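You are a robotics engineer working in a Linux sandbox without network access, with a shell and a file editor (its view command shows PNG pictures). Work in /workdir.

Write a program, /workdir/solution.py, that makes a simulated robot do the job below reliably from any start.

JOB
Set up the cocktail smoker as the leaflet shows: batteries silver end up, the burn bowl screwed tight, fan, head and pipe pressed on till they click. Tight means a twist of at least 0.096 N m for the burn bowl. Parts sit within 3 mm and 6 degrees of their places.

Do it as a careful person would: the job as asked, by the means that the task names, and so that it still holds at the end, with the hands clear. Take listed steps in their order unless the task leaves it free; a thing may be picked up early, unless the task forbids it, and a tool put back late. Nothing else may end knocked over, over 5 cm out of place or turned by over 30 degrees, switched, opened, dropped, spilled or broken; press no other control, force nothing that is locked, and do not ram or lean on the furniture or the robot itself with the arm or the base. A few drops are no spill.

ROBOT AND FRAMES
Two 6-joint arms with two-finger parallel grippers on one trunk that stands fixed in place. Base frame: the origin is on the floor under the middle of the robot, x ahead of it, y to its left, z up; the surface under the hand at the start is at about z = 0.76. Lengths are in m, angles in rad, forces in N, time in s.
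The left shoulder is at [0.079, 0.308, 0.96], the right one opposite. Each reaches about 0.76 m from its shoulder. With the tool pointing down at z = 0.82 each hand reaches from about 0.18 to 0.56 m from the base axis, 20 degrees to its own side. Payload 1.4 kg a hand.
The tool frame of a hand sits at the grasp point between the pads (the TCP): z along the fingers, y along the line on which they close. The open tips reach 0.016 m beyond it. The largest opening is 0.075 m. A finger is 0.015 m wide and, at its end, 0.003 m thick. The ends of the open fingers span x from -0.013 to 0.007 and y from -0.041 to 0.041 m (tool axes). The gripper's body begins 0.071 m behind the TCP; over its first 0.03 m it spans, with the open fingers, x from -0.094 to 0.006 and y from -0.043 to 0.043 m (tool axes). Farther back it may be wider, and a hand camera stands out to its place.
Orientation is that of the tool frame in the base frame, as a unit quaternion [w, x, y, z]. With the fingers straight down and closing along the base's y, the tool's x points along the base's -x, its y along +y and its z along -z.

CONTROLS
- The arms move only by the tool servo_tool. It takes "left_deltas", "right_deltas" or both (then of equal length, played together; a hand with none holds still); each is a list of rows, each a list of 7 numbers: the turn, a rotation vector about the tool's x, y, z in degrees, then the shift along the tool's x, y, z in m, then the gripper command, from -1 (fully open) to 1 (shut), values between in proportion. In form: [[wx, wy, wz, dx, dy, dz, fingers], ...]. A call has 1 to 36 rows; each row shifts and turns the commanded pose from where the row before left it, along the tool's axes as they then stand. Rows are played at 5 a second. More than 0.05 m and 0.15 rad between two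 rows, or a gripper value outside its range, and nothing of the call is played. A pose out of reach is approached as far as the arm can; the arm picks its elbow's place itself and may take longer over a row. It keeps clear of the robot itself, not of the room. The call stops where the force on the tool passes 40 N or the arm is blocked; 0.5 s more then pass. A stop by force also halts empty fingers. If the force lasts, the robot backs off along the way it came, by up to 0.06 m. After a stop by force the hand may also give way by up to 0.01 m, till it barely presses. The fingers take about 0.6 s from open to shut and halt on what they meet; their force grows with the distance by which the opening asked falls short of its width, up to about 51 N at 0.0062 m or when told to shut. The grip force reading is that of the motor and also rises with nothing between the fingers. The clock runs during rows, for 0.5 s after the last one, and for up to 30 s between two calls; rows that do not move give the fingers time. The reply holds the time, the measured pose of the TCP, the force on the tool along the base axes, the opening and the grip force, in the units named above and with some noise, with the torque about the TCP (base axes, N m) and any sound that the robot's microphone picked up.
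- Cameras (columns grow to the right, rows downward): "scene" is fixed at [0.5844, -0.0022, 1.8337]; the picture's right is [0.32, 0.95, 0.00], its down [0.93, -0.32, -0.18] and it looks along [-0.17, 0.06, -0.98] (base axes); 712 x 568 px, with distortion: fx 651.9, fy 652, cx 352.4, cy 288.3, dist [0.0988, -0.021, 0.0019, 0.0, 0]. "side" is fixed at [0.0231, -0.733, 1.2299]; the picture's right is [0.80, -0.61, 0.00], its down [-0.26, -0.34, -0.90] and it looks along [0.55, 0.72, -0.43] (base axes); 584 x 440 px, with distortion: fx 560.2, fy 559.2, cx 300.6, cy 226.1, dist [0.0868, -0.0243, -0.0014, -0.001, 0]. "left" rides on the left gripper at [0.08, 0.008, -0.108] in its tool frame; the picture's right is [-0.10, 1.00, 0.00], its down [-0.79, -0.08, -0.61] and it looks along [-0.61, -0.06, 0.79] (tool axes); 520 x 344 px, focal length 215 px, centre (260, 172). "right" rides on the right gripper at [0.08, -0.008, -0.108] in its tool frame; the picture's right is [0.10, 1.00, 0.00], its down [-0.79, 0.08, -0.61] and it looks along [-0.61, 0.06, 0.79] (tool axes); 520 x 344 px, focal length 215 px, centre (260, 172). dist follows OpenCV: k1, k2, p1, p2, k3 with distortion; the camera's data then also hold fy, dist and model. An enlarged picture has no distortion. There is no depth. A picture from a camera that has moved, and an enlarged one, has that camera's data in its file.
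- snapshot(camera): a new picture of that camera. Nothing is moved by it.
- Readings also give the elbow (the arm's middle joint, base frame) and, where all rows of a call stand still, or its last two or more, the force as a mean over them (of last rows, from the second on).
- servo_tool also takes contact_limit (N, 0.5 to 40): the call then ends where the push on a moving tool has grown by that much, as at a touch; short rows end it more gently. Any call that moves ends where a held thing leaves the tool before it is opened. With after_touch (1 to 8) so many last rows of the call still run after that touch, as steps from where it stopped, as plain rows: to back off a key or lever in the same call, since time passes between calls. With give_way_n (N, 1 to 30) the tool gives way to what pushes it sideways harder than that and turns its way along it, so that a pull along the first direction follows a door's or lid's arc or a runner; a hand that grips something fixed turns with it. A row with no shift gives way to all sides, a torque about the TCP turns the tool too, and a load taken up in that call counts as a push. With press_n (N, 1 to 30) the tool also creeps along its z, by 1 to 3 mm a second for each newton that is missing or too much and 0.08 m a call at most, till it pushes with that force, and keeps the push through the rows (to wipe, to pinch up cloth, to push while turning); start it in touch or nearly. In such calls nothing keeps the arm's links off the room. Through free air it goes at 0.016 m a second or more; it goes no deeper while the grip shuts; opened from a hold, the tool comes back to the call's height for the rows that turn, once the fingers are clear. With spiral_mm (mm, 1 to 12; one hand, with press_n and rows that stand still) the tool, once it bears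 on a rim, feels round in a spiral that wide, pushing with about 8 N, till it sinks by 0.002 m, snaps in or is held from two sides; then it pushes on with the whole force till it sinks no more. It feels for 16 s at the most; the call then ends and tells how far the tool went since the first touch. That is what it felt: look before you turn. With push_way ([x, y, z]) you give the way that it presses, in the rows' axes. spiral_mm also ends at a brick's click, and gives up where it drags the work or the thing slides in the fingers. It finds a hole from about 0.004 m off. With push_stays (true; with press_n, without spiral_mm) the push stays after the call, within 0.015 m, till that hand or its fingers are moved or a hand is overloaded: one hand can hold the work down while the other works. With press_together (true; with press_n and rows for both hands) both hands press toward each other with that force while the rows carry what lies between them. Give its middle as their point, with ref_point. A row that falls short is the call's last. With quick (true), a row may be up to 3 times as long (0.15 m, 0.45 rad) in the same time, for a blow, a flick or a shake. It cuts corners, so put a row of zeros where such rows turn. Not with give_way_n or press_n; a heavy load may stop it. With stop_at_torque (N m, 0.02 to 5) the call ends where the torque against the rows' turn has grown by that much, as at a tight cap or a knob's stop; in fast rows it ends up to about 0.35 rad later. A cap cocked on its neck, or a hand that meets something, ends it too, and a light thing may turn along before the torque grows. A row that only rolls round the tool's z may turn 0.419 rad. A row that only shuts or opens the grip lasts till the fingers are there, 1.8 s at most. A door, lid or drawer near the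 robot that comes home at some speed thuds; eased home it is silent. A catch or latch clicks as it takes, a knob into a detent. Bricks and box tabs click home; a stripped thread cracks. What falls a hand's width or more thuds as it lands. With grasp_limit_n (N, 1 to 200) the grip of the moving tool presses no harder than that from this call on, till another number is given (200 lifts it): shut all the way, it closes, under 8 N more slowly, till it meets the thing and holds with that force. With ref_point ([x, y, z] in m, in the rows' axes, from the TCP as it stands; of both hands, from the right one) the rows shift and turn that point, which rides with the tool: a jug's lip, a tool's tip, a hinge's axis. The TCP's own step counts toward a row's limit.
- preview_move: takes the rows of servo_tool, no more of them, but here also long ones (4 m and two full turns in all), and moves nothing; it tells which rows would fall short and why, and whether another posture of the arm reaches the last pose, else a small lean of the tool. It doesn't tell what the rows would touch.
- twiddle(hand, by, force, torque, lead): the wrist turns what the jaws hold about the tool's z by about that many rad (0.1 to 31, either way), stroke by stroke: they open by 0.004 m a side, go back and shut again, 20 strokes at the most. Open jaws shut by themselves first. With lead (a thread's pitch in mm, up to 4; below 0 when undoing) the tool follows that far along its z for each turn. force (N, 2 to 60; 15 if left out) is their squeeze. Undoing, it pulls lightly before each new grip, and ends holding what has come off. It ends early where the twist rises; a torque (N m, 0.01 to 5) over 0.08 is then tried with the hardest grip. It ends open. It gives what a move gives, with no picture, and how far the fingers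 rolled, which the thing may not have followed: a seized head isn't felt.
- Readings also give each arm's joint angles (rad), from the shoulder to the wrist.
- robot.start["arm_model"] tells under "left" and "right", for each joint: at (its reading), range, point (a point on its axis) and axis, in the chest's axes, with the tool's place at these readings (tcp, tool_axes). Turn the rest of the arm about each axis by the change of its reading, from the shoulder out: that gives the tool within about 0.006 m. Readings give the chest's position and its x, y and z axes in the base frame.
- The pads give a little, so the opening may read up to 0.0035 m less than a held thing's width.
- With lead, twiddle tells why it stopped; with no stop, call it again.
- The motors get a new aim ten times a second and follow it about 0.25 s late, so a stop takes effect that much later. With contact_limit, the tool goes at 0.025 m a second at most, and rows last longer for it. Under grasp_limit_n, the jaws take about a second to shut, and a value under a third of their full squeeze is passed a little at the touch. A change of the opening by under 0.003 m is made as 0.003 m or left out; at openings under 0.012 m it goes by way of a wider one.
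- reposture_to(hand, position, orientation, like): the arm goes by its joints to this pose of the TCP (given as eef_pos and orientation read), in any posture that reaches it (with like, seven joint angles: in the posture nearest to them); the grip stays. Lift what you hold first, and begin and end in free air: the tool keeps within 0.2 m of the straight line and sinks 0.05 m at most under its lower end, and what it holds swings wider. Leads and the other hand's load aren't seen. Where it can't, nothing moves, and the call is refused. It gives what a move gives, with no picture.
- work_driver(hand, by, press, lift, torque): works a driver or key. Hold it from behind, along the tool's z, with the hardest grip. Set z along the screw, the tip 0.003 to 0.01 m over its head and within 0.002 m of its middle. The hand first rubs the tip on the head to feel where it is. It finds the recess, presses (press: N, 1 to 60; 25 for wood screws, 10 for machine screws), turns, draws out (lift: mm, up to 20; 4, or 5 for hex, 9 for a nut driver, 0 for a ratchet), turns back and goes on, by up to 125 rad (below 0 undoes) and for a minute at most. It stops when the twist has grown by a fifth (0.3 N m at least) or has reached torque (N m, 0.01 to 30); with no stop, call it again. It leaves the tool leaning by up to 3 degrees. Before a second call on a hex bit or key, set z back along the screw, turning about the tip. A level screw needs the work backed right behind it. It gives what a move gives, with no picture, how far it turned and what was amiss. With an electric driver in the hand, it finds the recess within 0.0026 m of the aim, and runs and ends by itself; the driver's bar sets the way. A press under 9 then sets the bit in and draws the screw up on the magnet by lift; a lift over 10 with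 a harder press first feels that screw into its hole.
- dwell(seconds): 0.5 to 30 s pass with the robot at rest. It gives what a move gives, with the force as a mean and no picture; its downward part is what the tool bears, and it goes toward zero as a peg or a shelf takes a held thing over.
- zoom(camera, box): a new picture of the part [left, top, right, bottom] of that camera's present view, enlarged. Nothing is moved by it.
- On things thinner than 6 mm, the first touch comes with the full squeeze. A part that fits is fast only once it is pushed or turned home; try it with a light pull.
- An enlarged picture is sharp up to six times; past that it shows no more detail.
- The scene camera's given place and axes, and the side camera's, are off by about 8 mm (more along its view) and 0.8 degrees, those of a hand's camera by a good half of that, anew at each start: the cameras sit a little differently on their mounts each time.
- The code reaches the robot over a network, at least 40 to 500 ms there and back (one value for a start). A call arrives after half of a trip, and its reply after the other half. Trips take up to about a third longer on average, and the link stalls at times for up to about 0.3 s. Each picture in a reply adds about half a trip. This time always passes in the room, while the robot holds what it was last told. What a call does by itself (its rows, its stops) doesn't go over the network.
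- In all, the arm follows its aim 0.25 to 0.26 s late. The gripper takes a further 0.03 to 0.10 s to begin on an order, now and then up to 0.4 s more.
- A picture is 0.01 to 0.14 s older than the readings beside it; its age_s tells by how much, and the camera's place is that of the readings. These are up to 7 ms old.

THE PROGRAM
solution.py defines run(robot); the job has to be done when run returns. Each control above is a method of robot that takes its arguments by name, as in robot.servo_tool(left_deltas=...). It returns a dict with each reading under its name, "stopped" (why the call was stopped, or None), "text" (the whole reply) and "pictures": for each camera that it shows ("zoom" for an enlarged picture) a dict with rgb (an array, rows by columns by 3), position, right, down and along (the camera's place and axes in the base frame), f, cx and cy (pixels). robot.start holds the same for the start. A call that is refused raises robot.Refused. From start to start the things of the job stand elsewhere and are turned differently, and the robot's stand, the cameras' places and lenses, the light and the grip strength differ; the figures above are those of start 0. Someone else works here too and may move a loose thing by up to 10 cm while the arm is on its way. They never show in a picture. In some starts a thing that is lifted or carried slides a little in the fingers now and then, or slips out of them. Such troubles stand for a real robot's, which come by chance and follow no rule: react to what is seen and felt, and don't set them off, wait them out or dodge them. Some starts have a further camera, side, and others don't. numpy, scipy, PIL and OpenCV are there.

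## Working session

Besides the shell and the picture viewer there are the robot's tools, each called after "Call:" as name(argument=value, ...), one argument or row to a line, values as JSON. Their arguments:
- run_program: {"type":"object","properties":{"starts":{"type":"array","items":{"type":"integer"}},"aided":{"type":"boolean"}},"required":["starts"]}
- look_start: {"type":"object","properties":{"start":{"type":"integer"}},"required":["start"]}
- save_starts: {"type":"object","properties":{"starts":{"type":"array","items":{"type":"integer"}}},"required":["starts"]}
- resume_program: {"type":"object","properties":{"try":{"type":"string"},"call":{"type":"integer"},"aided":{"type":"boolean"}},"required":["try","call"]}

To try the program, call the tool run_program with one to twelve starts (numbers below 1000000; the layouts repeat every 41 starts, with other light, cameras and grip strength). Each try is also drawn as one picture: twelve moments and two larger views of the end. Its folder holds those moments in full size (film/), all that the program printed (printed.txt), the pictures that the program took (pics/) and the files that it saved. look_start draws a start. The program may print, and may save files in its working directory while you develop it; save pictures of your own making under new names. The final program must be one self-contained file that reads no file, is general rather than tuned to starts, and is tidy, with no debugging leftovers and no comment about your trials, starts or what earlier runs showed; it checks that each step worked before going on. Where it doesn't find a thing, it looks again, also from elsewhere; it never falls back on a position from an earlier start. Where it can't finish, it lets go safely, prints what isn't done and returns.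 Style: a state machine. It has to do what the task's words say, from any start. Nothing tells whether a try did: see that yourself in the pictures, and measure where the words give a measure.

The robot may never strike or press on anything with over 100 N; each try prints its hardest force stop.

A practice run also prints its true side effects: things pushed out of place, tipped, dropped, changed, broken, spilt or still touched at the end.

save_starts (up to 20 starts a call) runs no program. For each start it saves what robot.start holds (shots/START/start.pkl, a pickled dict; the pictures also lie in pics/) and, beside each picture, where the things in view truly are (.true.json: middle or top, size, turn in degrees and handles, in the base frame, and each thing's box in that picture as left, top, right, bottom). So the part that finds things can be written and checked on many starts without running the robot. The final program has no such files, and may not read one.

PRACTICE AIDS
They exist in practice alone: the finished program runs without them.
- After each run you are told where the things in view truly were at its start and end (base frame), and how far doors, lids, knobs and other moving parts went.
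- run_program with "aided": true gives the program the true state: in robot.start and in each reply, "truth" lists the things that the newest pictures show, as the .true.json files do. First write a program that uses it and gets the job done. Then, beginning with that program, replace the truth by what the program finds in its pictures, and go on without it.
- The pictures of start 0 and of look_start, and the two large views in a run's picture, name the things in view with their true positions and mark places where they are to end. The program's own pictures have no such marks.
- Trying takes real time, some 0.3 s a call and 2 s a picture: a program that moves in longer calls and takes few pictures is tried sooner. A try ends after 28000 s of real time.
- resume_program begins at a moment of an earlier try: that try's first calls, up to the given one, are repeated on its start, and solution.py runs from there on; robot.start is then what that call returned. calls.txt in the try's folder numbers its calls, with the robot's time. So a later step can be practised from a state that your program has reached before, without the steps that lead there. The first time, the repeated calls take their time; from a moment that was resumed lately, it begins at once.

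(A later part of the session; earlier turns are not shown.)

```bash
cd /workdir && grep -E " (thread|screw|tighten|recentre) " runs/037_start43/trace.txt | cut -c1-230 | head -130
```

```text
358 thread right 19 part [-0.3 -0.4 59.6 deg | 1.2 0.3 4.1 mm] lag [ 5. 17. -6. 11. -9. 12.] way [ 1  1 -1  1  1  1] sag [-1. -8. -9. -3. -1. -1.] F [-2.9, -2.5, -0.7] M [-0.09, -0.04, 0.06] w 25.5
367 screw right 3 part  lag [ -0. -13.  13.  -8.  -1.   0.] way [0 0 0 0 0 0] sag [-1. -8. -9. -3. -1. -1.] F [0.2, 0.2, 0.7] M [0.0, -0.03, 0.04] w 37.2
368 screw right 16 part  lag [ -4.  17. -18.  10.   1.  -8.] way [-1  1 -1  1 -1 -1] sag [-1. -8. -9. -3. -1. -1.] F [-4.4, -1.3, -0.8] M [-0.03, -0.04, -0.05] w 37.2
369 screw right 3 part  lag [ -5.   6.   3. -21.  16.  -3.] way [-1  1 -1  1 -1 -1] sag [-1. -8. -9. -3. -1. -1.] F [-5.8, -0.5, 0.1] M [-0.01, -0.08, -0.03] w 26.2
370 screw right 18 part  lag [  7.  11.  -8.   4. -11.  11.] way [ 1  1 -1  1  1  1] sag [-1. -8. -9. -3. -1. -1.] F [-3.0, -5.2, 0.6] M [0.08, -0.06, 0.07] w 26.2
371 screw right 3 part  lag [ 10.  10.  -3.   0. -12.  11.] way [ 1  1 -1  1  1  1] sag [-1. -8. -9. -3. -1. -1.] F [0.0, -1.8, -0.7] M [-0.01, 0.0, 0.0] w 37.2
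372 screw right 16 part  lag [ -5.  22. -27.  18.  -7.  -7.] way [-1  1 -1  1 -1 -1] sag [-1. -8. -9. -3. -1. -1.] F [-3.9, -1.9, -0.1] M [0.02, -0.02, -0.02] w 37.2
373 screw right 3 part  lag [ -6.  10.  -8. -12.   9.  -5.] way [-1  1 -1  1 -1 -1] sag [-1. -8. -9. -3. -1. -1.] F [-4.5, -1.3, 0.9] M [-0.03, -0.13, -0.05] w 25.8
374 screw right 18 part  lag [  8.  11. -12.   8.  -9.  13.] way [ 1  1 -1  1  1  1] sag [-1. -8. -9. -3. -1. -1.] F [-0.8, -0.4, 0.4] M [-0.02, 0.0, 0.09] w 25.5
375 screw right 3 part  lag [ 2.  4.  5. -6. -9.  8.] way [ 1  1 -1  1  1  1] sag [-1. -8. -9. -3. -1. -1.] F [-2.5, -3.1, 0.2] M [-0.03, -0.02, 0.03] w 36.5
376 screw right 16 part  lag [ -7.  10.  -5.   7.  -2. -11.] way [-1  1 -1  1 -1 -1] sag [-1. -8. -9. -3. -1. -1.] F [-5.3, -2.2, -0.8] M [-0.03, -0.01, -0.04] w 36.5
377 screw right 3 part  lag [ -8.  -3.  21.  -9.  29. -10.] way [-1  1 -1  1 -1 -1] sag [-1. -8. -9. -3. -1. -1.] F [1.4, 2.2, 2.0] M [-0.05, 0.06, -0.04] w 21.3
378 recentre right 3 part  lag [ -9.   2.  10.   1.  35. -12.] way [-1  1 -1  1 -1 -1] sag [-1. -8. -9. -3. -1. -1.] F [0.0, -0.2, 0.2] M [0.02, 0.0, -0.03] w 45.2
379 recentre right 6 part  lag [ -4.  14. -12.   9.  -3.  -5.] way [-1  1 -1  1 -1 -1] sag [-1. -8. -9. -3. -1. -1.] F [-6.8, -2.4, -0.8] M [0.0, -0.05, -0.01] w 45.2
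380 recentre right 15 part  lag [  3.  -8. -10.   7.   8.   7.] way [ 1 -1  1 -1  1  1] sag [-1. -8. -9. -3. -1. -1.] F [3.1, 1.7, -0.6] M [-0.01, 0.01, 0.03] w 45.2
384 recentre right 8 part  lag [-2. 13.  1. -4.  9.  6.] way [-1  1  1 -1  1  1] sag [-1. -8. -9. -3. -1. -1.] F [1.0, 0.7, 0.4] M [-0.01, 0.05, -0.03] w 45.2
385 screw right 3 part  lag [-3. 12.  1. -2.  4.  6.] way [-1  1  1 -1  1  1] sag [-1. -8. -9. -3. -1. -1.] F [0.6, 1.2, 0.9] M [0.01, 0.04, 0.01] w 37.2
386 screw right 9 part  lag [-4.  9. -3. -0. -5. -6.] way [-1  1 -1  1 -1 -1] sag [-1. -8. -9. -3. -1. -1.] F [-4.5, -3.2, -1.5] M [-0.03, -0.05, -0.06] w 37.2
387 screw right 3 part  lag [ -5.  12. -11.  -6.  11.  -7.] way [-1  1 -1  1 -1 -1] sag [-1. -8. -9. -3. -1. -1.] F [0.4, -0.2, 2.8] M [-0.02, 0.02, -0.03] w 26.2
388 screw right 18 part  lag [ 9.  6. -0.  0. -5. 13.] way [ 1  1 -1  1  1  1] sag [-1. -8. -9. -3. -1. -1.] F [0.3, -2.6, -0.8] M [0.0, -0.01, 0.06] w 26.2
389 screw right 3 part  lag [ 3.  9. -5.  4. -4. 12.] way [ 1  1 -1  1  1  1] sag [-1. -8. -9. -3. -1. -1.] F [-2.7, -1.9, -0.8] M [0.01, -0.03, 0.01] w 37.2
390 screw right 16 part  lag [-4.  8. -1. -1. -5. -5.] way [-1  1 -1  1 -1 -1] sag [-1. -8. -9. -3. -1. -1.] F [-4.0, -1.8, -0.3] M [-0.03, -0.01, 0.01] w 37.2
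391 screw right 3 part  lag [ -5.   5.   4. -16.  12.  -5.] way [-1  1 -1  1 -1 -1] sag [-1. -8. -9. -3. -1. -1.] F [1.6, 1.8, 0.6] M [-0.05, 0.04, -0.06] w 25.5
392 screw right 18 part  lag [  8.  15. -20.  17. -10.  14.] way [ 1  1 -1  1  1  1] sag [-1. -8. -9. -3. -1. -1.] F [-1.5, -3.5, 0.0] M [0.0, -0.03, 0.04] w 25.5
393 screw right 3 part  lag [ 6. 11. -7.  4. -4.  8.] way [ 1  1 -1  1  1  1] sag [-1. -8. -9. -3. -1. -1.] F [-2.9, -2.9, -1.1] M [-0.01, -0.02, 0.02] w 36.5
394 screw right 16 part  lag [ -6.   5.   9.  -5.  -6. -10.] way [-1  1 -1  1 -1 -1] sag [-1. -8. -9. -3. -1. -1.] F [-4.1, -2.0, -1.1] M [-0.01, -0.02, -0.02] w 36.5
395 screw right 3 part  lag [-11.  -0.  19.  18.  43.  -9.] way [0 0 0 0 0 0] sag [-1. -8. -9. -3. -1. -1.] F [1.2, 0.8, 0.4] M [0.04, 0.01, 0.04] w 0.0
396 recentre right 3 part  lag [ -1.  -1.  -1. -10.  -2.   0.] way [0 0 0 0 0 0] sag [-1. -8. -9. -3. -1. -1.] F [-2.8, -1.4, -0.8] M [0.04, 0.0, -0.01] w 44.5
397 recentre right 6 part  lag [-0. 10. -9.  2. -1. -0.] way [ 0  1 -1  1  0  0] sag [-1. -8. -9. -3. -1. -1.] F [-4.0, -1.1, -1.3] M [0.06, 0.02, 0.0] w 44.5
398 recentre right 16 part  lag [  2. -23.  18. -20.  -3.   9.] way [ 1 -1  1 -1  1  1] sag [-1. -8. -9. -3. -1. -1.] F [2.1, 1.0, 0.8] M [-0.03, 0.02, 0.03] w 44.5
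402 recentre right 7 part  lag [ -3.  12.   4. -12. -16.   4.] way [-1  1  1 -1 -1  1] sag [-1. -8. -9. -3. -1. -1.] F [-1.1, -0.3, 1.3] M [-0.02, 0.02, -0.02] w 44.5
403 screw right 3 part  lag [ -3.  12.   4. -12. -16.   6.] way [-1  1  1 -1 -1  1] sag [-1. -8. -9. -3. -1. -1.] F [-0.5, -0.5, 1.4] M [-0.01, 0.02, -0.03] w 36.5
404 screw right 9 part  lag [ -4.   9.  -2.  -9. -10.  -4.] way [-1  1 -1  1 -1 -1] sag [-1. -8. -9. -3. -1. -1.] F [2.5, 2.3, 0.9] M [-0.05, 0.03, -0.06] w 36.5
405 screw right 3 part  lag [ -5.   0.  11. -34.   4.   0.] way [-1  1 -1  1 -1 -1] sag [-1. -8. -9. -3. -1. -1.] F [-2.4, -0.8, -0.1] M [-0.01, -0.09, -0.04] w 25.8
406 screw right 18 part  lag [  5.  13. -19.   6.  -6.  12.] way [ 1  1 -1  1  1  1] sag [-1. -8. -9. -3. -1. -1.] F [-2.6, -3.6, -0.7] M [-0.01, 0.05, 0.04] w 25.5
407 screw right 3 part  lag [  5.  12. -18.   5.  -4.   7.] way [ 1  1 -1  1  1  1] sag [-1. -8. -9. -3. -1. -1.] F [-2.4, -2.4, -0.9] M [0.01, -0.01, 0.01] w 36.5
408 screw right 16 part  lag [ -5.  10.  -4.  -8. -10.  -3.] way [-1  1 -1  1 -1 -1] sag [-1. -8. -9. -3. -1. -1.] F [-2.6, 0.1, 0.0] M [-0.02, -0.05, -0.01] w 36.5
409 screw right 3 part  lag [ -5.   7.  -1. -23.   4.  -5.] way [-1  1 -1  1 -1 -1] sag [-1. -8. -9. -3. -1. -1.] F [-3.1, -0.7, 0.1] M [0.0, 0.04, 0.03] w 26.6
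410 screw right 18 part  lag [  6.   2.   7. -15.  -5.   7.] way [ 1  1 -1  1  1  1] sag [-1. -8. -9. -3. -1. -1.] F [-0.2, -1.9, -0.3] M [-0.02, 0.01, 0.03] w 26.6
411 screw right 3 part  lag [  5.   2.   8. -15.  -5.   9.] way [ 1  1 -1  1  1  1] sag [-1. -8. -9. -3. -1. -1.] F [1.6, 0.2, 1.2] M [-0.02, 0.03, 0.0] w 36.5
412 screw right 16 part  lag [ -5.  22. -29.  12. -15.  -8.] way [-1  1 -1  1 -1 -1] sag [-1. -8. -9. -3. -1. -1.] F [-4.6, -1.5, -1.5] M [-0.02, -0.05, -0.07] w 36.5
413 screw right 3 part  lag [ -4.   9.  -5. -21.   6.  -7.] way [-1  1 -1  1 -1 -1] sag [-1. -8. -9. -3. -1. -1.] F [-2.7, -1.0, 0.1] M [-0.06, -0.05, -0.04] w 25.5
414 screw right 18 part  lag [ 6.  9. -7. -5. -2. 16.] way [ 1  1 -1  1  1  1] sag [-1. -8. -9. -3. -1. -1.] F [-3.5, -3.9, 0.0] M [0.02, 0.0, 0.06] w 25.5
415 screw right 3 part  lag [ 8.  9. -5. -6. -2. 16.] way [ 1  1 -1  1  1  1] sag [-1. -8. -9. -3. -1. -1.] F [0.1, 0.0, -0.3] M [0.0, -0.01, -0.03] w 36.5
416 screw right 16 part  lag [ -5.  12.  -8.  -6. -13.  -6.] way [-1  1 -1  1 -1 -1] sag [-1. -8. -9. -3. -1. -1.] F [-3.4, -1.3, -0.3] M [0.01, -0.03, -0.02] w 36.5
417 screw right 3 part  lag [ -6.  11. -11. -17.   1.  -6.] way [-1  1 -1  1 -1 -1] sag [-1. -8. -9. -3. -1. -1.] F [-2.7, -0.4, 0.7] M [-0.01, 0.05, 0.04] w 26.6
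418 screw right 18 part  lag [  5.  19. -32.  18.  -7.  17.] way [ 1  1 -1  1  1  1] sag [-1. -8. -9. -3. -1. -1.] F [-2.7, -2.7, -0.4] M [-0.06, 0.0, 0.01] w 26.6
419 screw right 3 part  lag [ 5.  5. -3. -6. -6. 12.] way [ 1  1 -1  1  1  1] sag [-1. -8. -9. -3. -1. -1.] F [-2.5, -3.6, -0.7] M [-0.03, 0.02, 0.06] w 36.5
420 screw right 16 part  lag [ -3.  17. -20.   5. -10.  -7.] way [-1  1 -1  1 -1 -1] sag [-1. -8. -9. -3. -1. -1.] F [-4.3, -2.4, 0.1] M [0.03, -0.02, -0.01] w 36.5
421 screw right 3 part  lag [ -4.  16. -18. -13.   5.  -2.] way [-1  1 -1  1 -1 -1] sag [-1. -8. -9. -3. -1. -1.] F [-4.2, -0.4, 0.6] M [-0.02, 0.01, -0.02] w 25.5
422 screw right 18 part  lag [  6.  12. -10.  -2.  -1.  15.] way [ 1  1 -1  1  1  1] sag [-1. -8. -9. -3. -1. -1.] F [-2.4, -3.2, -0.4] M [0.03, 0.03, 0.09] w 25.5
423 screw right 3 part  lag [ 7. 12. -9. -3. -1. 17.] way [ 1  1 -1  1  1  1] sag [-1. -8. -9. -3. -1. -1.] F [1.4, 0.8, 0.8] M [0.0, -0.01, 0.02] w 36.5
424 screw right 16 part  lag [-5.  6.  2. -6. -6. -6.] way [-1  1 -1  1 -1 -1] sag [-1. -8. -9. -3. -1. -1.] F [-2.9, -1.5, 0.0] M [0.0, -0.05, -0.02] w 36.5
425 screw right 3 part  lag [ -6.   2.   7. -20.  11.  -5.] way [-1  1 -1  1 -1 -1] sag [-1. -8. -9. -3. -1. -1.] F [-2.5, 1.7, 0.1] M [0.02, 0.0, -0.02] w 25.8
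426 screw right 18 part  lag [ 153.   85. -146.  217.  814. 1351.] way [0 0 0 0 0 0] sag [-1. -8. -9. -3. -1. -1.] F [-0.2, -0.4, -1.1] M [0.0, -0.02, -0.01] w 0.0
427 tighten right 3 part  lag [  0.  -2.   6. -15.   1.   3.] way [0 0 0 0 0 0] sag [-1. -8. -9. -3. -1. -1.] F [-1.7, -0.6, -0.2] M [0.02, -0.01, -0.01] w 36.9
428 tighten right 5 part  lag [  7. -14.   4. -10.   7.   7.] way [ 1 -1  1 -1  1  1] sag [-1. -8. -9. -3. -1. -1.] F [2.5, 1.1, -0.7] M [0.02, -0.02, 0.07] w 36.9
429 tighten right 3 part  lag [  2. -14.   6. -17.  12.   3.] way [ 1 -1  1 -1  1  1] sag [-1. -8. -9. -3. -1. -1.] F [1.9, 1.5, 0.6] M [0.0, 0.06, 0.03] w 25.5
430 tighten right 10 part  lag [ 18. -13. -15.   9.  86. 131.] way [0 0 0 0 0 0] sag [-1. -8. -9. -3. -1. -1.] F [-0.7, -0.6, 0.0] M [0.03, 0.02, -0.06] w 25.5
431 tighten right 3 part  lag [ 0.  0. -0.  0.  0.  0.] way [0 0 0 0 0 0] sag [-1. -8. -9. -3. -1. -1.] F [0.0, -0.5, -1.1] M [0.03, 0.0, 0.0] w 37.2
432 tighten right 6 part  lag [ -4.  14. -12.   8.  -8.  -7.] way [-1  1 -1  1 -1 -1] sag [-1. -8. -9. -3. -1. -1.] F [-3.7, -1.2, -0.3] M [0.02, -0.01, -0.02] w 37.2
433 tighten right 3 part  lag [-5. 14. -0. 29. 21. -6.] way [0 0 0 0 0 0] sag [-1. -8. -9. -3. -1. -1.] F [0.3, 0.1, -0.3] M [0.02, 0.01, 0.01] w 0.0
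434 recentre right 3 part  lag [ 0. -2.  2. -7. -1.  3.] way [0 0 0 0 0 0] sag [-1. -8. -9. -3. -1. -1.] F [-1.1, -0.6, -0.1] M [0.04, -0.02, 0.0] w 44.5
435 recentre right 6 part  lag [ -0. -17.  -4.  -5.  -1.   0.] way [ 0 -1 -1  1  0  0] sag [-1. -8. -9. -3. -1. -1.] F [-1.8, 0.4, -1.8] M [0.0, 0.01, -0.01] w 44.5
436 recentre right 9 part  lag [  4. -19.  13. -12.   1.   8.] way [ 1 -1  1 -1  1  1] sag [-1. -8. -9. -3. -1. -1.] F [3.6, 0.7, -0.3] M [0.02, 0.01, 0.03] w 44.5
440 recentre right 8 part  lag [-3. 12.  5. -9. -8.  6.] way [-1  1  1 -1 -1  1] sag [-1. -8. -9. -3. -1. -1.] F [1.6, 0.3, 0.0] M [-0.01, 0.03, 0.03] w 44.5
441 screw right 3 part  lag [ -3.  10.   8. -12. -10.   1.] way [-1  1  1 -1 -1  1] sag [-1. -8. -9. -3. -1. -1.] F [-0.4, 0.3, 0.6] M [0.0, 0.02, -0.01] w 36.5
442 screw right 9 part  lag [-4. 13. -6. -4. -8. -7.] way [-1  1 -1  1 -1 -1] sag [-1. -8. -9. -3. -1. -1.] F [-6.8, -2.8, -2.1] M [0.0, -0.03, -0.08] w 36.5
443 screw right 3 part  lag [ -5.  12. -11. -12.   9.  -7.] way [-1  1 -1  1 -1 -1] sag [-1. -8. -9. -3. -1. -1.] F [-0.5, 0.5, 0.3] M [0.02, 0.02, -0.01] w 25.8
444 screw right 18 part  lag [ 162.   45.  -82.  111.  856. 1454.] way [0 0 0 0 0 0] sag [-1. -8. -9. -3. -1. -1.] F [-4.9, -2.6, -2.9] M [0.06, 0.04, -0.02] w 25.5
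445 tighten right 3 part  lag [-1. -3.  7. -6. -3. -0.] way [0 0 0 0 0 0] sag [-1. -8. -9. -3. -1. -1.] F [0.2, 0.1, 0.4] M [0.02, 0.01, 0.02] w 36.5
446 tighten right 6 part  lag [  4. -13.   2.  -6.  11.   8.] way [ 1 -1  1 -1  1  1] sag [-1. -8. -9. -3. -1. -1.] F [0.6, -0.3, -0.8] M [0.0, 0.02, 0.07] w 36.5
447 tighten right 3 part  lag [ -1. -10.  10.  16.  17.   1.] way [ 1 -1  1 -1  1  1] sag [-1. -8. -9. -3. -1. -1.] F [0.1, -0.1, -0.5] M [0.08, 0.0, 0.02] w 0.0
448 recentre right 3 part  lag [ 0. -9.  3.  5. 19.  1.] way [ 1 -1  1 -1  1  1] sag [-1. -8. -9. -3. -1. -1.] F [1.5, 0.1, -1.1] M [0.04, -0.03, 0.0] w 45.2
449 recentre right 6 part  lag [  2. -15.   3.  -2.   7.   4.] way [ 1 -1 -1  1  1  1] sag [-1. -8. -9. -3. -1. -1.] F [0.5, 0.1, -1.1] M [0.03, -0.05, 0.01] w 45.2
450 recentre right 9 part  lag [  5. -19.  22. -19.  16.   7.] way [ 1 -1  1 -1  1  1] sag [-1. -8. -9. -3. -1. -1.] F [3.0, 2.8, 0.2] M [-0.02, 0.03, 0.04] w 45.2
454 recentre right 8 part  lag [  5.  12.  11. -13.  14.   5.] way [ 1  1  1 -1  1  1] sag [-1. -8. -9. -3. -1. -1.] F [-0.8, -0.7, 0.8] M [0.04, 0.02, -0.01] w 45.2
455 screw right 3 part  lag [ 5. 10.  2. -7. 13.  4.] way [ 1  1  1 -1  1  1] sag [-1. -8. -9. -3. -1. -1.] F [-2.2, -1.7, 0.1] M [0.01, -0.04, 0.0] w 37.2
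456 screw right 9 part  lag [-1. 11. -3. -1.  3. -3.] way [-1  1 -1  1 -1 -1] sag [-1. -8. -9. -3. -1. -1.] F [-3.9, -2.0, -2.1] M [-0.01, 0.0, -0.04] w 37.2
457 screw right 3 part  lag [ -2.  -1.  10. -24.  18.  -3.] way [-1  1 -1  1 -1 -1] sag [-1. -8. -9. -3. -1. -1.] F [0.8, -0.2, 0.0] M [0.01, -0.11, -0.09] w 25.5
458 screw right 18 part  lag [ 165.   42.  -80.  112.  867. 1462.] way [0 0 0 0 0 0] sag [-1. -8. -9. -3. -1. -1.] F [-5.5, -1.6, -2.6] M [0.07, 0.02, -0.07] w 25.5
459 tighten right 3 part  lag [-1.  1.  6. -7. -1. -2.] way [0 0 0 0 0 0] sag [-1. -8. -9. -3. -1. -1.] F [-2.0, -1.6, -0.8] M [0.02, -0.01, 0.02] w 36.5
460 tighten right 6 part  lag [  6. -21.  17. -18.  14.  10.] way [ 1 -1  1 -1  1  1] sag [-1. -8. -9. -3. -1. -1.] F [3.8, 2.0, 0.3] M [0.02, 0.01, 0.05] w 36.5
461 tighten right 3 part  lag [ -2. -13.  11.  22.  17.   1.] way [0 0 0 0 0 0] sag [-1. -8. -9. -3. -1. -1.] F [0.5, -0.6, 0.6] M [0.02, 0.01, -0.02] w 0.0
462 recentre right 3 part  lag [-1.  1. -3. -4.  0. -1.] way [0 0 0 0 0 0] sag [-1. -8. -9. -3. -1. -1.] F [-1.0, 0.0, -0.6] M [0.03, -0.02, -0.03] w 44.5
463 recentre right 6 part  lag [ -1. -14.  -3.  -1.  -4.   1.] way [ 0 -1 -1  1  0  0] sag [-1. -8. -9. -3. -1. -1.] F [0.4, -0.2, -1.4] M [0.01, -0.06, -0.06] w 44.5
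464 recentre right 9 part  lag [ 3. -6. -9.  5.  3.  7.] way [ 1 -1  1 -1  1  1] sag [-1. -8. -9. -3. -1. -1.] F [3.3, 1.7, 1.0] M [-0.02, -0.02, 0.03] w 44.5
468 recentre right 8 part  lag [-3. 16.  0. -5. -7. -1.] way [-1  1  1 -1 -1  1] sag [-1. -8. -9. -3. -1. -1.] F [0.1, 0.7, 0.2] M [-0.01, 0.04, -0.01] w 44.5
469 screw right 3 part  lag [-4. 16.  1. -6. -9. -1.] way [-1  1  1 -1 -1  1] sag [-1. -8. -9. -3. -1. -1.] F [-1.2, 0.2, 0.0] M [0.0, -0.01, 0.0] w 36.5
470 screw right 9 part  lag [ -5.  12.  -6.  -0. -11. -11.] way [-1  1 -1  1 -1 -1] sag [-1. -8. -9. -3. -1. -1.] F [-4.2, -1.6, -0.7] M [-0.05, 0.0, -0.04] w 36.5
471 screw right 3 part  lag [ -5.   8. -11.  -8.  11.  -6.] way [-1  1 -1  1 -1 -1] sag [-1. -8. -9. -3. -1. -1.] F [-3.8, -0.3, -0.8] M [-0.01, -0.09, -0.14] w 25.5
472 screw right 18 part  lag [ 163.   45.  -90.  120.  864. 1473.] way [0 0 0 0 0 0] sag [-1. -8. -9. -3. -1. -1.] F [-3.7, -1.8, -0.8] M [0.04, 0.09, -0.05] w 25.5
473 tighten right 3 part  lag [ -1.  -5.  11. -10.  -0.  -0.] way [0 0 0 0 0 0] sag [-1. -8. -9. -3. -1. -1.] F [0.3, -0.9, -0.2] M [-0.01, 0.03, 0.01] w 36.5
474 tighten right 6 part  lag [  4. -20.  21. -21.  12.   5.] way [ 1 -1  1 -1  1  1] sag [-1. -8. -9. -3. -1. -1.] F [3.0, 1.0, -0.2] M [0.01, 0.02, 0.06] w 36.5
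475 tighten right 3 part  lag [ -0. -14.  17.  11.  17.  -0.] way [ 1 -1  1 -1  1  1] sag [-1. -8. -9. -3. -1. -1.] F [3.0, 2.0, 0.8] M [0.04, 0.0, 0.04] w 0.0
476 recentre right 3 part  lag [ -1. -12.   8.  10.   9.   0.] way [ 1 -1  1 -1  1  1] sag [-1. -8. -9. -3. -1. -1.] F [2.3, 0.6, -0.2] M [0.04, -0.05, 0.0] w 45.2
477 recentre right 6 part  lag [  3. -18.   6.  -3.   7.   5.] way [ 1 -1 -1  1  1  1] sag [-1. -8. -9. -3. -1. -1.] F [2.8, 2.1, 0.1] M [0.04, 0.0, 0.01] w 45.2
478 recentre right 9 part  lag [  5. -19.  19. -14.  10.   8.] way [ 1 -1  1 -1  1  1] sag [-1. -8. -9. -3. -1. -1.] F [3.7, 2.8, 1.0] M [0.02, 0.01, 0.03] w 45.2
482 recentre right 8 part  lag [  3.  13.  13. -11.   8.   5.] way [ 1  1  1 -1  1  1] sag [-1. -8. -9. -3. -1. -1.] F [0.0, -0.7, 0.6] M [-0.01, 0.0, 0.0] w 45.2
483 screw right 3 part  lag [  2.  11.  12. -14.   7.   4.] way [ 1  1  1 -1  1  1] sag [-1. -8. -9. -3. -1. -1.] F [-2.2, -1.4, 1.0] M [-0.01, 0.0, 0.01] w 37.2
484 screw right 9 part  lag [ -4.  -5.  31. -25.   1.  -3.] way [-1  1 -1  1 -1 -1] sag [-1. -8. -9. -3. -1. -1.] F [0.0, -0.5, -0.1] M [-0.02, -0.01, -0.04] w 37.2
485 screw right 3 part  lag [ -4.  -4.  14. -26.  17.  -5.] way [-1  1 -1  1 -1 -1] sag [-1. -8. -9. -3. -1. -1.] F [-0.5, -0.4, 0.2] M [-0.05, 0.04, -0.05] w 25.5
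486 screw right 18 part  lag [ 163.   30.  -56.   90.  867. 1465.] way [0 0 0 0 0 0] sag [-1. -8. -9. -3. -1. -1.] F [-4.8, -1.9, -3.8] M [-0.02, 0.04, -0.05] w 25.5
487 tighten right 3 part  lag [-1. -3.  7. -6. -2.  0.] way [0 0 0 0 0 0] sag [-1. -8. -9. -3. -1. -1.] F [-0.1, 0.1, 0.3] M [0.01, 0.0, 0.02] w 36.5
488 tighten right 6 part  lag [  7. -15.  12. -12.  12.   2.] way [ 1 -1  1 -1  1  1] sag [-1. -8. -9. -3. -1. -1.] F [2.7, 1.1, -0.3] M [0.0, 0.02, 0.0] w 36.5
489 tighten right 3 part  lag [ -2. -11.  12.  17.  12.  -7.] way [0 0 0 0 0 0] sag [-1. -8. -9. -3. -1. -1.] F [0.8, 0.5, 0.2] M [0.0, -0.02, 0.02] w 0.0
490 recentre right 3 part  lag [ 0.  2. -4. -5. -2. -0.] way [0 0 0 0 0 0] sag [-1. -8. -9. -3. -1. -1.] F [-1.7, -1.9, -0.4] M [0.03, 0.0, 0.01] w 44.5
491 recentre right 6 part  lag [ -0. -12. -11.   3.   0.  -0.] way [ 0 -1 -1  1  0  0] sag [-1. -8. -9. -3. -1. -1.] F [-1.2, 0.2, -1.1] M [0.02, -0.02, 0.01] w 44.5
492 recentre right 9 part  lag [  5. -15.  11.  -6.   7.  10.] way [ 1 -1  1 -1  1  1] sag [-1. -8. -9. -3. -1. -1.] F [5.0, 3.2, 0.5] M [0.0, 0.04, 0.01] w 44.5
496 recentre right 8 part  lag [ 1. 13.  1. -4.  0.  6.] way [ 1  1  1 -1  1  1] sag [-1. -8. -9. -3. -1. -1.] F [-0.9, -0.5, 1.6] M [-0.01, 0.01, 0.01] w 44.5
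497 screw right 3 part  lag [ 2. 13.  1. -4.  0.  6.] way [ 1  1  1 -1  1  1] sag [-1. -8. -9. -3. -1. -1.] F [-0.1, 0.2, 0.3] M [0.01, -0.02, -0.05] w 36.5
498 screw right 9 part  lag [-3. 13. -7. -2. -3. -6.] way [-1  1 -1  1 -1 -1] sag [-1. -8. -9. -3. -1. -1.] F [-6.8, -3.4, -1.2] M [-0.02, -0.01, -0.03] w 36.5
499 screw right 3 part  lag [ -4.  10.  -9. -11.   8.  -8.] way [-1  1 -1  1 -1 -1] sag [-1. -8. -9. -3. -1. -1.] F [0.7, 2.2, 3.2] M [-0.06, -0.02, -0.07] w 25.5
500 screw right 18 part  lag [ 164.   38.  -72.  100.  867. 1471.] way [0 0 0 0 0 0] sag [-1. -8. -9. -3. -1. -1.] F [-6.5, -2.4, -2.2] M [0.03, -0.07, -0.05] w 25.5
501 tighten right 3 part  lag [  1.  -4.  22. -18.   3.   1.] way [0 0 0 0 0 0] sag [-1. -8. -9. -3. -1. -1.] F [-2.9, -2.3, -1.1] M [-0.06, 0.01, 0.0] w 36.5
502 tighten right 6 part  lag [  6. -21.  19. -19.  16.  10.] way [ 1 -1  1 -1  1  1] sag [-1. -8. -9. -3. -1. -1.] F [3.8, 2.0, 0.9] M [-0.03, 0.0, 0.04] w 36.5
503 tighten right 3 part  lag [ -3. -12.  11.  17.  16.  -1.] way [ 1 -1  1 -1  1  1] sag [-1. -8. -9. -3. -1. -1.] F [-3.1, -0.3, -1.3] M [0.08, -0.02, 0.06] w 0.0
504 recentre right 3 part  lag [  0. -12.   7.  -1.  15.   0.] way [ 1 -1  1 -1  1  1] sag [-1. -8. -9. -3. -1. -1.] F [-0.1, 0.7, -0.6] M [0.08, 0.01, 0.01] w 45.2
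505 recentre right 6 part  lag [  2. -14.   4.  -3.   6.   4.] way [ 1 -1 -1  1  1  1] sag [-1. -8. -9. -3. -1. -1.] F [-1.2, -0.5, -0.9] M [0.02, -0.03, -0.02] w 45.2
506 recentre right 9 part  lag [  7. -14.   8.  -6.  16.   7.] way [ 1 -1  1 -1  1  1] sag [-1. -8. -9. -3. -1. -1.] F [2.0, 0.6, -0.3] M [0.02, 0.02, 0.04] w 45.2
510 recentre right 8 part  lag [  6.   9.  21. -19.  12.   3.] way [ 1  1  1 -1  1  1] sag [-1. -8. -9. -3. -1. -1.] F [-0.2, -0.1, 1.0] M [0.02, 0.01, 0.05] w 45.2
511 screw right 3 part  lag [  5.   7.  16. -15.   9.   2.] way [ 1  1  1 -1  1  1] sag [-1. -8. -9. -3. -1. -1.] F [-1.4, -1.4, 0.2] M [0.04, -0.01, 0.04] w 37.2
512 screw right 9 part  lag [-3.  5. 10. -6.  2. -4.] way [-1  1 -1  1 -1 -1] sag [-1. -8. -9. -3. -1. -1.] F [-1.5, 0.3, 0.2] M [0.01, -0.02, -0.07] w 37.2
513 screw right 3 part  lag [ -4.  -1.  16. -27.  17.  -6.] way [-1  1 -1  1 -1 -1] sag [-1. -8. -9. -3. -1. -1.] F [-0.7, -0.6, 0.4] M [0.04, 0.03, 0.03] w 25.5
514 screw right 18 part  lag [ 144.  134. -236.  297.  734. 1190.] way [0 0 0 0 0 0] sag [-1. -8. -9. -3. -1. -1.] F [-2.9, -1.6, -0.5] M [0.03, -0.02, -0.02] w 0.0
515 tighten right 3 part  lag [-0. -2.  3.  4.  4.  1.] way [0 0 0 0 0 0] sag [-1. -8. -9. -3. -1. -1.] F [0.6, -0.9, 0.4] M [-0.02, 0.0, 0.0] w 36.9
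516 recentre right 3 part  lag [-2. -1.  2. -2.  2.  0.] way [0 0 0 0 0 0] sag [-1. -8. -9. -3. -1. -1.] F [-2.1, -1.4, 0.6] M [0.04, 0.02, 0.0] w 44.8
517 recentre right 6 part  lag [ -1. -14.  -7.   2.  -0.  -1.] way [ 0 -1 -1  1  0  0] sag [-1. -8. -9. -3. -1. -1.] F [-0.3, -0.3, -1.4] M [0.0, 0.02, 0.02] w 44.8
518 recentre right 9 part  lag [  3. -16.   9. -10.   4.   9.] way [ 1 -1  1 -1  1  1] sag [-1. -8. -9. -3. -1. -1.] F [0.4, -0.2, -0.3] M [0.01, 0.03, 0.06] w 44.8
522 recentre right 8 part  lag [-2. 15.  1. -5. -1.  3.] way [-1  1  1 -1 -1  1] sag [-1. -8. -9. -3. -1. -1.] F [-1.0, -0.2, 0.4] M [0.0, 0.03, 0.02] w 44.8
```

```bash
cd /workdir && grep -n -E "== (approach|grasp|carry|align|insert|thread) \['bowl" -A12 runs/037_start43/log.txt | cut -c1-220 | head -90; for r in runs/03[5-7]_start*; do echo $r $(grep -A2 "== approach \['bowl" $r/log.txt | grep plan | tail -1) recentre $(grep -c "== recentre" $r/log.txt) screw $(grep -c "== screw" $r/log.txt) tighten $(grep -c "== tighten" $r/log.txt); done
```

```text
154:== approach ['bowl'] t 446.1 real 645 call 319
155-  plan ('right', '3.3', '(10 35)', '(35 35)') None
156-  locate bowl 0.87 120 moved [-0.5 0.3 0.0 deg | 0.4 -1.8 -3.2 mm] 1
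157-  locate bowl 0.88 122 moved [-0.6 0.4 0.0 deg | -0.9 -0.5 -0.2 mm] 1
158:== grasp ['bowl'] t 457.3 real 654 call 323
159-  settle True [-0.11 -0.81  1.32]
160-  grip (0, 35) 25.5 33.6
161:== carry ['bowl'] t 468.3 real 664 call 328
162:== align ['bowl'] t 475.3 real 675 call 329
163-  set board [517.24 111.62 759.24] -85.3
164-  locate bowl 0.65 167 moved [-1.2 -1.3 0.3 deg | 0.5 1.8 1.5 mm] goal [-0.1 -1.5 110.2 deg | 0.4 -2.2 31.0 mm] 2
165-  settle True [-0.38 -0.58  1.44]
166-  locate bowl 0.65 182 moved [-0.3 0.2 0.9 deg | -0.4 2.1 -0.5 mm] goal [-0.3 -0.2 111.1 deg | -1.3 -1.6 16.7 mm] 2
167-  settle True [0.33 0.14 0.74]
168-  locate bowl 0.64 184 moved [-0.2 -0.0 -0.0 deg | -0.2 0.1 -0.1 mm] goal [-0.0 -0.4 110.8 deg | -0.1 0.1 16.4 mm] 2
169:== insert ['bowl'] t 505.2 real 722 call 356
170-    play [0.1 -0.5 110.9 deg | 0.1 0.4 3.5 mm] F [-0.28  0.22  3.07] M [-0.1, -0.13, 0.03] w 25.5
171:== thread ['bowl'] t 509.6 real 726 call 357
172-  locate bowl 0.68 168 moved [1.3 0.1 0.0 deg | -0.5 0.7 -0.8 mm] goal [0.9 0.3 59.6 deg | 0.4 0.1 3.4 mm] 2
173-== screw ['bowl'] t 514.2 real 744 call 366
174-    play [0.4 -0.4 59.6 deg | -0.6 3.4 8.3 mm] F [ 0.94  0.11 -0.45] M [0.0, -0.03, 0.04] w 37.2
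175-  grip (36.9,) 37.2 0.0
176-    play [1.2 -0.6 150.9 deg | -1.5 2.1 6.2 mm] F [-4.4 -1.3 -0.8] M [-0.03, -0.04, -0.05] w 37.2
177-    play [1.1 1.1 151.6 deg | -2.6 -2.9 5.9 mm] F [-5.3  -1.44 -0.18] M [-0.01, -0.08, -0.03] w 26.2
178-  grip (0, 18) 26.2 14.9
179-    play [0.8 -0.9 59.1 deg | 2.7 4.8 6.5 mm] F [-3.  -5.2  0.6] M [0.08, -0.06, 0.07] w 26.2
180-== screw ['bowl'] t 531.4 real 765 call 370
181-    play [0.8 -1.0 59.0 deg | 4.0 5.4 7.0 mm] F [-0.16 -0.18  0.01] M [-0.01, 0.0, 0.0] w 37.2
182-  grip (36.9,) 37.2 0.0
183-    play [1.0 -1.3 150.9 deg | -1.0 3.0 6.4 mm] F [-3.9 -1.9 -0.1] M [0.02, -0.02, -0.02] w 37.2
runs/035_start13 plan ('right', '2.9', '(-10 30)', '(28 30)') None recentre 0 screw 9 tighten 3
runs/035_start17 plan ('right', '2.9', '(-10 30)', '(28 30)') None recentre 8 screw 16 tighten 12
runs/035_start18 plan None None recentre 0 screw 0 tighten 0
runs/035_start19 plan ('right', '1.9', '(30 15)', '(23 15)') None recentre 0 screw 9 tighten 3
runs/036_start13 recentre 0 screw 0 tighten 0
runs/037_start13 plan ('right', '2.8', '(-10 25)', '(28 25)') None recentre 0 screw 9 tighten 3
runs/037_start17 plan ('right', '2.9', '(-10 30)', '(29 30)') None recentre 0 screw 9 tighten 3
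runs/037_start41 plan ('right', '2.9', '(-10 30)', '(28 30)') None recentre 0 screw 8 tighten 3
runs/037_start42 plan ('right', '2.4', '(-10 25)', '(25 25)') None recentre 0 screw 9 tighten 3
runs/037_start43 plan ('right', '3.3', '(10 35)', '(35 35)') None recentre 12 screw 22 tighten 12
```

```bash
cd /workdir && for r in 037_start43 037_start13 037_start41 035_start19; do echo $r; awk '/== thread/{f=1} /== release \[.bowl/{f=0} f' runs/$r/log.txt | grep -B2 -A1 "grip (0" | grep -E "play|grip" | cut -c1-70 | paste - - - - | sed 's/play//g; s/deg//g; s/mm\] F[^\t]*/]/g' | head -24; done; cat src/kin.py; grep -n "def tool_axes" -A8 src/*.py
```

```text
037_start43
     [1.2 -0.6 150.9  | -1.5 2.1 6.2 ]	     [1.1 1.1 151.6  | -2.6 -2.9 5.9 ]	  grip (0, 18) 26.2 14.9	     [0.8 -0.9 59.1  | 2.7 4.8 6.5 ]
     [1.0 -1.3 150.9  | -1.0 3.0 6.4 ]	     [0.8 0.7 151.4  | -2.4 -2.6 5.1 ]	  grip (0, 18) 25.8 15.0	     [0.7 -0.9 59.2  | 2.9 4.6 5.5 ]
     [1.2 -0.8 150.9  | -3.1 3.0 6.7 ]	     [2.8 0.7 151.7  | -9.3 0.3 8.3 ]	  grip (0, 18) 21.3 14.3	     [0.8 -0.8 150.9  | -0.7 3.0 6.2 ]
     [1.2 0.7 151.3  | -2.7 -1.8 5.6 ]	  grip (0, 18) 26.2 15.1	     [0.7 -0.7 59.3  | 2.2 4.9 6.0 ]	     [0.8 -0.8 151.0  | -1.0 3.2 6.2 ]
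     [1.0 0.7 151.4  | -2.7 -1.4 5.6 ]	  grip (0, 18) 25.5 14.8	     [1.0 -0.9 59.3  | 2.8 5.2 5.3 ]	     [5.0 -0.4 152.3  | -15.7 4.2 11.8 ]
  grip (0, 18) 0.0 38.7	     [0.1 -0.6 151.0  | 0.9 1.7 5.2 ]	     [-0.1 1.1 151.6  | 0.1 -3.5 3.7 ]	  grip (0, 18) 25.8 15.0
     [0.3 -0.7 59.6  | 2.0 1.8 3.6 ]	     [0.1 -0.6 151.1  | 0.7 1.3 5.3 ]	     [0.1 1.0 151.4  | -0.4 -3.4 4.5 ]	  grip (0, 18) 26.6 15.5
     [0.1 -0.6 59.3  | 2.0 2.2 4.9 ]	     [0.2 -1.1 150.8  | 1.3 1.8 5.1 ]	     [0.2 1.2 151.3  | -0.0 -3.5 4.3 ]	  grip (0, 18) 25.5 15.2
     [0.1 -0.6 59.8  | 1.9 1.6 4.9 ]	     [-0.1 -0.7 150.9  | 1.1 1.3 5.3 ]	     [-0.0 0.9 151.3  | -0.0 -3.7 3.7 ]	  grip (0, 18) 26.6 14.6
     [0.5 -0.9 59.8  | 2.1 2.2 4.0 ]	     [0.3 -0.7 150.8  | 1.7 1.9 5.1 ]	     [0.4 0.7 151.5  | 0.3 -3.4 4.9 ]	  grip (0, 18) 25.5 14.8
     [0.2 -0.5 59.8  | 1.7 1.4 5.2 ]	     [0.5 -0.6 151.1  | -1.0 2.3 5.6 ]	     [0.8 0.9 151.6  | -2.9 -2.2 4.6 ]	  grip (0, 18) 25.8 15.0
  grip (36.9,) 36.9 0.0	  grip (0, 26) 25.5 24.8	  grip (36.9,) 37.2 0.1	  grip (0, 26) 0.0 26.4
     [0.4 -0.6 150.7  | 0.6 2.0 6.5 ]	     [0.7 0.9 151.2  | -1.4 -2.8 4.9 ]	  grip (0, 18) 25.8 14.4	  grip (36.9,) 36.5 0.1
  grip (0, 26) 0.0 30.0	     [1.2 -0.6 150.9  | -0.4 3.2 7.2 ]	     [1.0 1.4 151.2  | -2.0 -2.2 4.4 ]	  grip (0, 18) 25.5 14.7
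  grip (36.9,) 36.5 0.1	  grip (0, 26) 0.0 6.8	     [0.4 -0.8 150.7  | -0.2 2.6 6.4 ]	     [0.8 1.0 151.4  | -1.9 -2.5 3.1 ]
  grip (0, 18) 25.5 15.1	  grip (36.9,) 36.5 0.0	  grip (0, 26) 0.0 38.1	     [0.9 -0.3 151.2  | -1.6 3.0 7.6 ]
     [0.9 1.5 151.5  | -2.8 -2.6 3.7 ]	  grip (0, 18) 25.5 14.5	  grip (36.9,) 36.5 0.1	  grip (0, 26) 0.0 35.8
     [0.8 -0.6 150.7  | 0.1 2.1 6.8 ]	     [0.7 0.9 151.0  | -1.4 -2.5 4.2 ]	  grip (0, 18) 25.5 15.1	  grip (36.9,) 36.5 0.1
  grip (0, 26) 0.0 38.6	     [1.3 -0.8 151.0  | -1.9 3.8 7.9 ]	     [1.2 1.3 151.3  | -3.1 -2.2 6.1 ]	  grip (0, 18) 25.5 14.7
     [0.8 -0.7 150.5  | -0.5 2.9 6.2 ]	     [1.0 0.9 151.3  | -2.3 -2.0 6.1 ]	  grip (0, 18) 25.5 14.9	     [1.2 -0.8 150.4  | -0.5 2.9 6.8 ]
     [1.1 1.0 151.2  | -1.8 -2.5 6.0 ]	  grip (0, 18) 25.5 14.3	     [0.7 -0.7 150.6  | 0.2 2.4 5.4 ]	     [0.5 1.2 150.8  | -0.9 -2.7 4.3 ]
  grip (0, 18) 25.5 14.7	  grip (36.9,) 36.5 0.0	  grip (0, 26) 0.0 0.0	     [0.9 -0.7 150.2  | 0.6 2.5 7.1 ]
     [0.6 0.8 150.8  | -0.4 -2.4 7.4 ]	  grip (0, 18) 25.5 14.9	  grip (36.9,) 36.5 0.2	  grip (0, 26) 0.0 37.2
037_start13
     [0.5 -0.7 175.7  | -0.7 2.8 2.1 ]	     [0.1 0.9 175.8  | -0.6 -1.8 1.6 ]	  grip (0, 18) 26.3 14.9	     [-0.2 -0.6 79.1  | 0.7 0.5 1.8 ]
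     [0.3 -0.6 175.7  | -0.2 2.0 3.8 ]	     [0.6 0.5 175.9  | -1.4 -1.4 3.3 ]	  grip (0, 18) 25.9 14.5	     [0.2 -1.2 79.0  | 1.0 1.4 3.8 ]
     [0.5 -0.9 175.7  | -1.1 2.3 4.2 ]	     [0.9 0.3 175.8  | -1.3 -0.4 3.8 ]	  grip (0, 18) 26.6 15.0	     [0.1 -1.1 78.9  | 0.9 2.3 4.1 ]
     [0.4 -0.5 175.6  | -0.9 1.3 3.1 ]	     [-0.1 0.9 175.8  | -0.2 -1.3 -4.6 ]	  grip (0, 18) 26.5 14.7	     [-0.2 -0.7 78.4  | 0.7 1.0 -4.3 ]
     [-0.0 -1.1 175.6  | 0.1 2.7 2.9 ]	     [0.7 0.1 176.0  | -1.3 -0.6 2.6 ]	  grip (0, 18) 25.6 14.7	     [0.1 -1.0 78.9  | 1.4 2.2 3.1 ]
     [0.1 -0.8 175.8  | 0.1 2.4 3.6 ]	     [0.3 0.7 176.0  | -0.9 -1.2 -0.7 ]	  grip (0, 18) 26.5 15.1	     [-0.3 -0.6 78.7  | 1.2 0.9 -0.2 ]
     [0.2 -0.4 175.4  | 0.3 2.0 4.2 ]	     [0.4 0.6 175.7  | 0.2 -0.8 1.4 ]	  grip (0, 18) 26.6 14.5	     [-0.2 -0.8 78.7  | 1.1 0.6 1.3 ]
     [0.2 -1.0 175.9  | -0.8 2.2 3.8 ]	     [0.5 0.2 175.8  | -1.2 -0.9 3.5 ]	  grip (0, 18) 25.9 14.6	     [-0.0 -0.7 78.5  | 1.2 1.1 3.7 ]
     [0.3 -0.8 175.4  | -0.3 2.0 3.7 ]	     [0.6 0.0 175.9  | -0.9 -0.7 3.8 ]	  grip (0, 18) 26.4 15.0	  grip (36.9,) 37.3 0.1
  grip (0, 26) 25.9 24.8	  grip (36.9,) 36.9 0.1	  grip (0, 26) 25.4 24.2	  grip (36.9,) 37.3 0.0
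  grip (0, 26) 25.4 25.2			
037_start41
     [-0.4 0.6 -177.9  | -1.5 1.1 4.1 ]	     [-0.9 -1.0 -177.7  | -2.4 -3.1 2.4 ]	  grip (0, 18) 26.6 15.0	     [0.2 -0.8 79.2  | 2.1 2.7 2.5 ]
     [-0.4 1.3 -178.1  | -0.2 1.7 3.8 ]	     [-0.6 -0.9 -178.0  | -0.7 -3.5 3.3 ]	  grip (0, 18) 26.3 14.8	     [-0.3 -0.6 79.1  | 1.5 1.2 4.0 ]
     [-0.2 1.2 -178.0  | -0.7 1.6 3.7 ]	     [-0.5 -1.0 -178.0  | -1.1 -3.1 3.3 ]	  grip (0, 18) 25.6 14.8	     [-0.1 -0.6 79.2  | 2.0 2.0 3.6 ]
     [-0.4 1.3 -178.2  | -0.2 1.9 3.9 ]	     [-0.3 -0.9 -178.0  | -0.6 -3.4 3.0 ]	  grip (0, 18) 25.9 14.9	     [0.0 -0.7 79.4  | 1.4 1.2 3.3 ]
     [-0.1 1.3 -178.0  | -0.4 1.9 3.6 ]	     [-0.6 -1.0 -177.8  | -1.2 -3.3 2.4 ]	  grip (0, 18) 25.9 14.2	     [-0.0 -0.8 78.9  | 1.8 1.9 2.8 ]
     [-0.1 1.0 -178.2  | -0.6 2.0 3.5 ]	     [-0.7 -1.1 -177.6  | -1.5 -3.1 2.1 ]	  grip (0, 18) 25.9 14.8	     [0.3 -0.8 79.0  | 1.9 3.0 2.5 ]
     [0.0 0.8 -178.2  | -0.3 1.4 3.7 ]	     [-0.6 -0.9 -178.1  | -1.4 -3.0 3.3 ]	  grip (0, 18) 25.9 14.7	     [-0.0 -0.7 79.2  | 2.0 2.3 3.6 ]
     [-0.2 1.1 -178.3  | -0.3 1.5 4.2 ]	     [-0.7 -1.4 -177.6  | -1.7 -2.9 1.3 ]	  grip (0, 18) 25.9 14.7	  grip (36.9,) 36.4 0.0
  grip (0, 26) 26.3 22.7	  grip (36.9,) 37.1 0.0	  grip (0, 26) 25.6 24.6	  grip (36.9,) 36.4 0.1
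  grip (0, 26) 25.2 25.2			
035_start19
     [0.3 -0.2 141.4  | 0.9 2.3 2.9 ]	     [-0.0 0.7 141.7  | 0.5 -1.5 2.8 ]	  grip (0, 18) 26.5 15.4	     [-0.4 -0.2 39.1  | 1.8 -1.4 2.4 ]
     [0.5 -0.2 141.7  | 0.6 1.1 2.1 ]	     [0.3 0.7 141.7  | -0.2 -0.7 2.3 ]	  grip (0, 18) 25.7 14.6	     [0.1 -0.3 39.1  | 1.8 -0.2 1.9 ]
     [0.2 -0.4 141.4  | 0.8 1.7 1.8 ]	     [-0.0 0.3 141.9  | 0.7 -0.5 2.6 ]	  grip (0, 18) 26.0 16.1	     [-0.3 -0.2 38.8  | 1.6 -1.0 2.4 ]
     [-0.0 0.1 141.6  | 1.2 1.1 2.2 ]	     [-0.2 0.5 141.6  | 1.3 -0.7 2.1 ]	  grip (0, 18) 26.0 15.7	     [-0.2 -0.2 38.8  | 1.4 -1.1 1.6 ]
     [0.3 -0.3 141.5  | 0.3 2.6 2.8 ]	     [0.0 0.5 141.5  | 0.5 -0.4 2.4 ]	  grip (0, 18) 26.0 16.4	     [0.0 -0.2 38.7  | 1.6 -0.2 2.0 ]
     [0.4 -0.5 141.7  | 1.2 1.8 2.5 ]	     [0.4 0.5 141.6  | 0.3 -0.4 2.8 ]	  grip (0, 18) 26.2 15.1	     [-0.2 -0.5 38.9  | 1.8 -0.3 2.5 ]
     [0.2 -0.1 141.4  | 0.6 1.3 3.1 ]	     [0.1 0.6 141.8  | 0.2 -0.3 2.8 ]	  grip (0, 18) 26.5 15.7	     [0.0 -0.2 38.8  | 1.7 -0.2 2.2 ]
     [0.2 -0.2 141.8  | 0.9 1.7 2.5 ]	     [0.1 0.5 141.8  | 0.7 -0.5 2.3 ]	  grip (0, 18) 26.5 16.0	     [-0.2 -0.4 38.8  | 1.9 -0.5 1.6 ]
     [0.3 -0.3 141.5  | 1.2 1.7 2.3 ]	     [0.0 0.5 141.5  | 1.2 -0.6 2.3 ]	  grip (0, 18) 26.5 16.4	  grip (36.9,) 36.5 0.1
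  grip (0, 26) 25.5 26.7	  grip (36.9,) 36.5 0.0	  grip (0, 26) 26.2 26.5	  grip (36.9,) 36.5 0.0
  grip (0, 26) 26.2 25.7			


# ---------------------------------------------------------------- kinematics

FLIP = np.diag([-1.0, 1.0, -1.0])
UPPER, FORE, FORE_BEND = 0.264, np.hypot(0.245, 0.06), np.arctan2(0.06, 0.245)
WRIST, HAND = 0.074, np.array([0.044, 0.0, 0.1663])
Q_MIN = np.array([-2.583, -1.536, FORE_BEND, -1.536, 0.035, -2.059])
Q_MAX = np.array([3.019, 2.059, 3.054, 1.536, 3.107, 2.059])


def shoulder(hand):
    return np.array([0.06, 0.3 * SIDE[hand], 0.96])


def bearing(hand, point):
    d = point - shoulder(hand)
    return np.arctan2(d[1], d[0])


def chain(hand, q):
    """Tool pose, and the point and axis of each joint, at joint angles q."""
    s = SIDE[hand]
    R1 = rz(-s * q[0])
    p2 = shoulder(hand) + R1 @ [0.02, 0, 0]
    R2 = R1 @ ry(q[1])
    p3 = p2 + R2 @ [0, 0, UPPER]
    R3 = R2 @ ry(q[2] - np.pi / 2)
    p4 = p3 + R3 @ [0.245, 0, 0.06]
    R4 = R3 @ ry(q[3] - np.pi / 2)
    p5 = p4 + R4 @ [0, 0, -WRIST]
    R5 = R4 @ rx(s * (q[4] - np.pi / 2))
    R = R5 @ rz(s * q[5]) @ FLIP
    points = np.array([shoulder(hand), p2, p3, p4, p5, p5])
    axes = np.array([-s * UP, R1[:, 1], R1[:, 1], R1[:, 1], s * R4[:, 0], s * R5[:, 2]])
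    return pose(R, p5 + R @ HAND), points, axes


def fk(hand, q):
    return chain(hand, q)[0]


def jacobian(hand, q):
    T, points, axes = chain(hand, q)
    return np.vstack([np.cross(axes, T[:3, 3] - points).T, axes.T])


def ik(hand, T):
    """Elbow-up joint angles for a tool pose, or for an array of them; out of reach the elbow is left straight."""
    s, R = SIDE[hand], T[..., :3, :3]
    x, y, z = (T[..., :3, 3] - R @ HAND - shoulder(hand)).T
    swing, M = np.arctan2(y, x), (R @ FLIP).T
    ahead, aside = np.cos(swing) * M[:, 0] + np.sin(swing) * M[:, 1], np.cos(swing) * M[:, 1] - np.sin(swing) * M[:, 0]
    pitch, roll = np.arctan2(ahead[2], M[2, 2]), np.arctan2(aside[0], aside[1])
    lean = -np.arcsin(np.clip(aside[2], -1, 1))
    r, z = np.hypot(x, y) - 0.02 + WRIST * np.sin(pitch), z + WRIST * np.cos(pitch)
    bend = np.arccos(np.clip((r * r + z * z - UPPER ** 2 - FORE ** 2) / (2 * UPPER * FORE), -1, 1))
    q2 = np.arctan2(r, z) - np.arctan2(FORE * np.sin(bend), UPPER + FORE * np.cos(bend))
    q3 = bend + FORE_BEND
    return np.array([-s * swing, q2, q3, pitch + np.pi - q2 - q3, np.pi / 2 + s * lean, s * roll]).T


def tool_axes(heading, tilt):
    """Fingers down, leaning forward by tilt in the direction heading, closing level across it."""
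    return rz(heading) @ ry(-tilt) @ FLIP
src/kin.py:63:def tool_axes(heading, tilt):
src/kin.py-64-    """Fingers down, leaning forward by tilt in the direction heading, closing level across it."""
src/kin.py-65-    return rz(heading) @ ry(-tilt) @ FLIP
```

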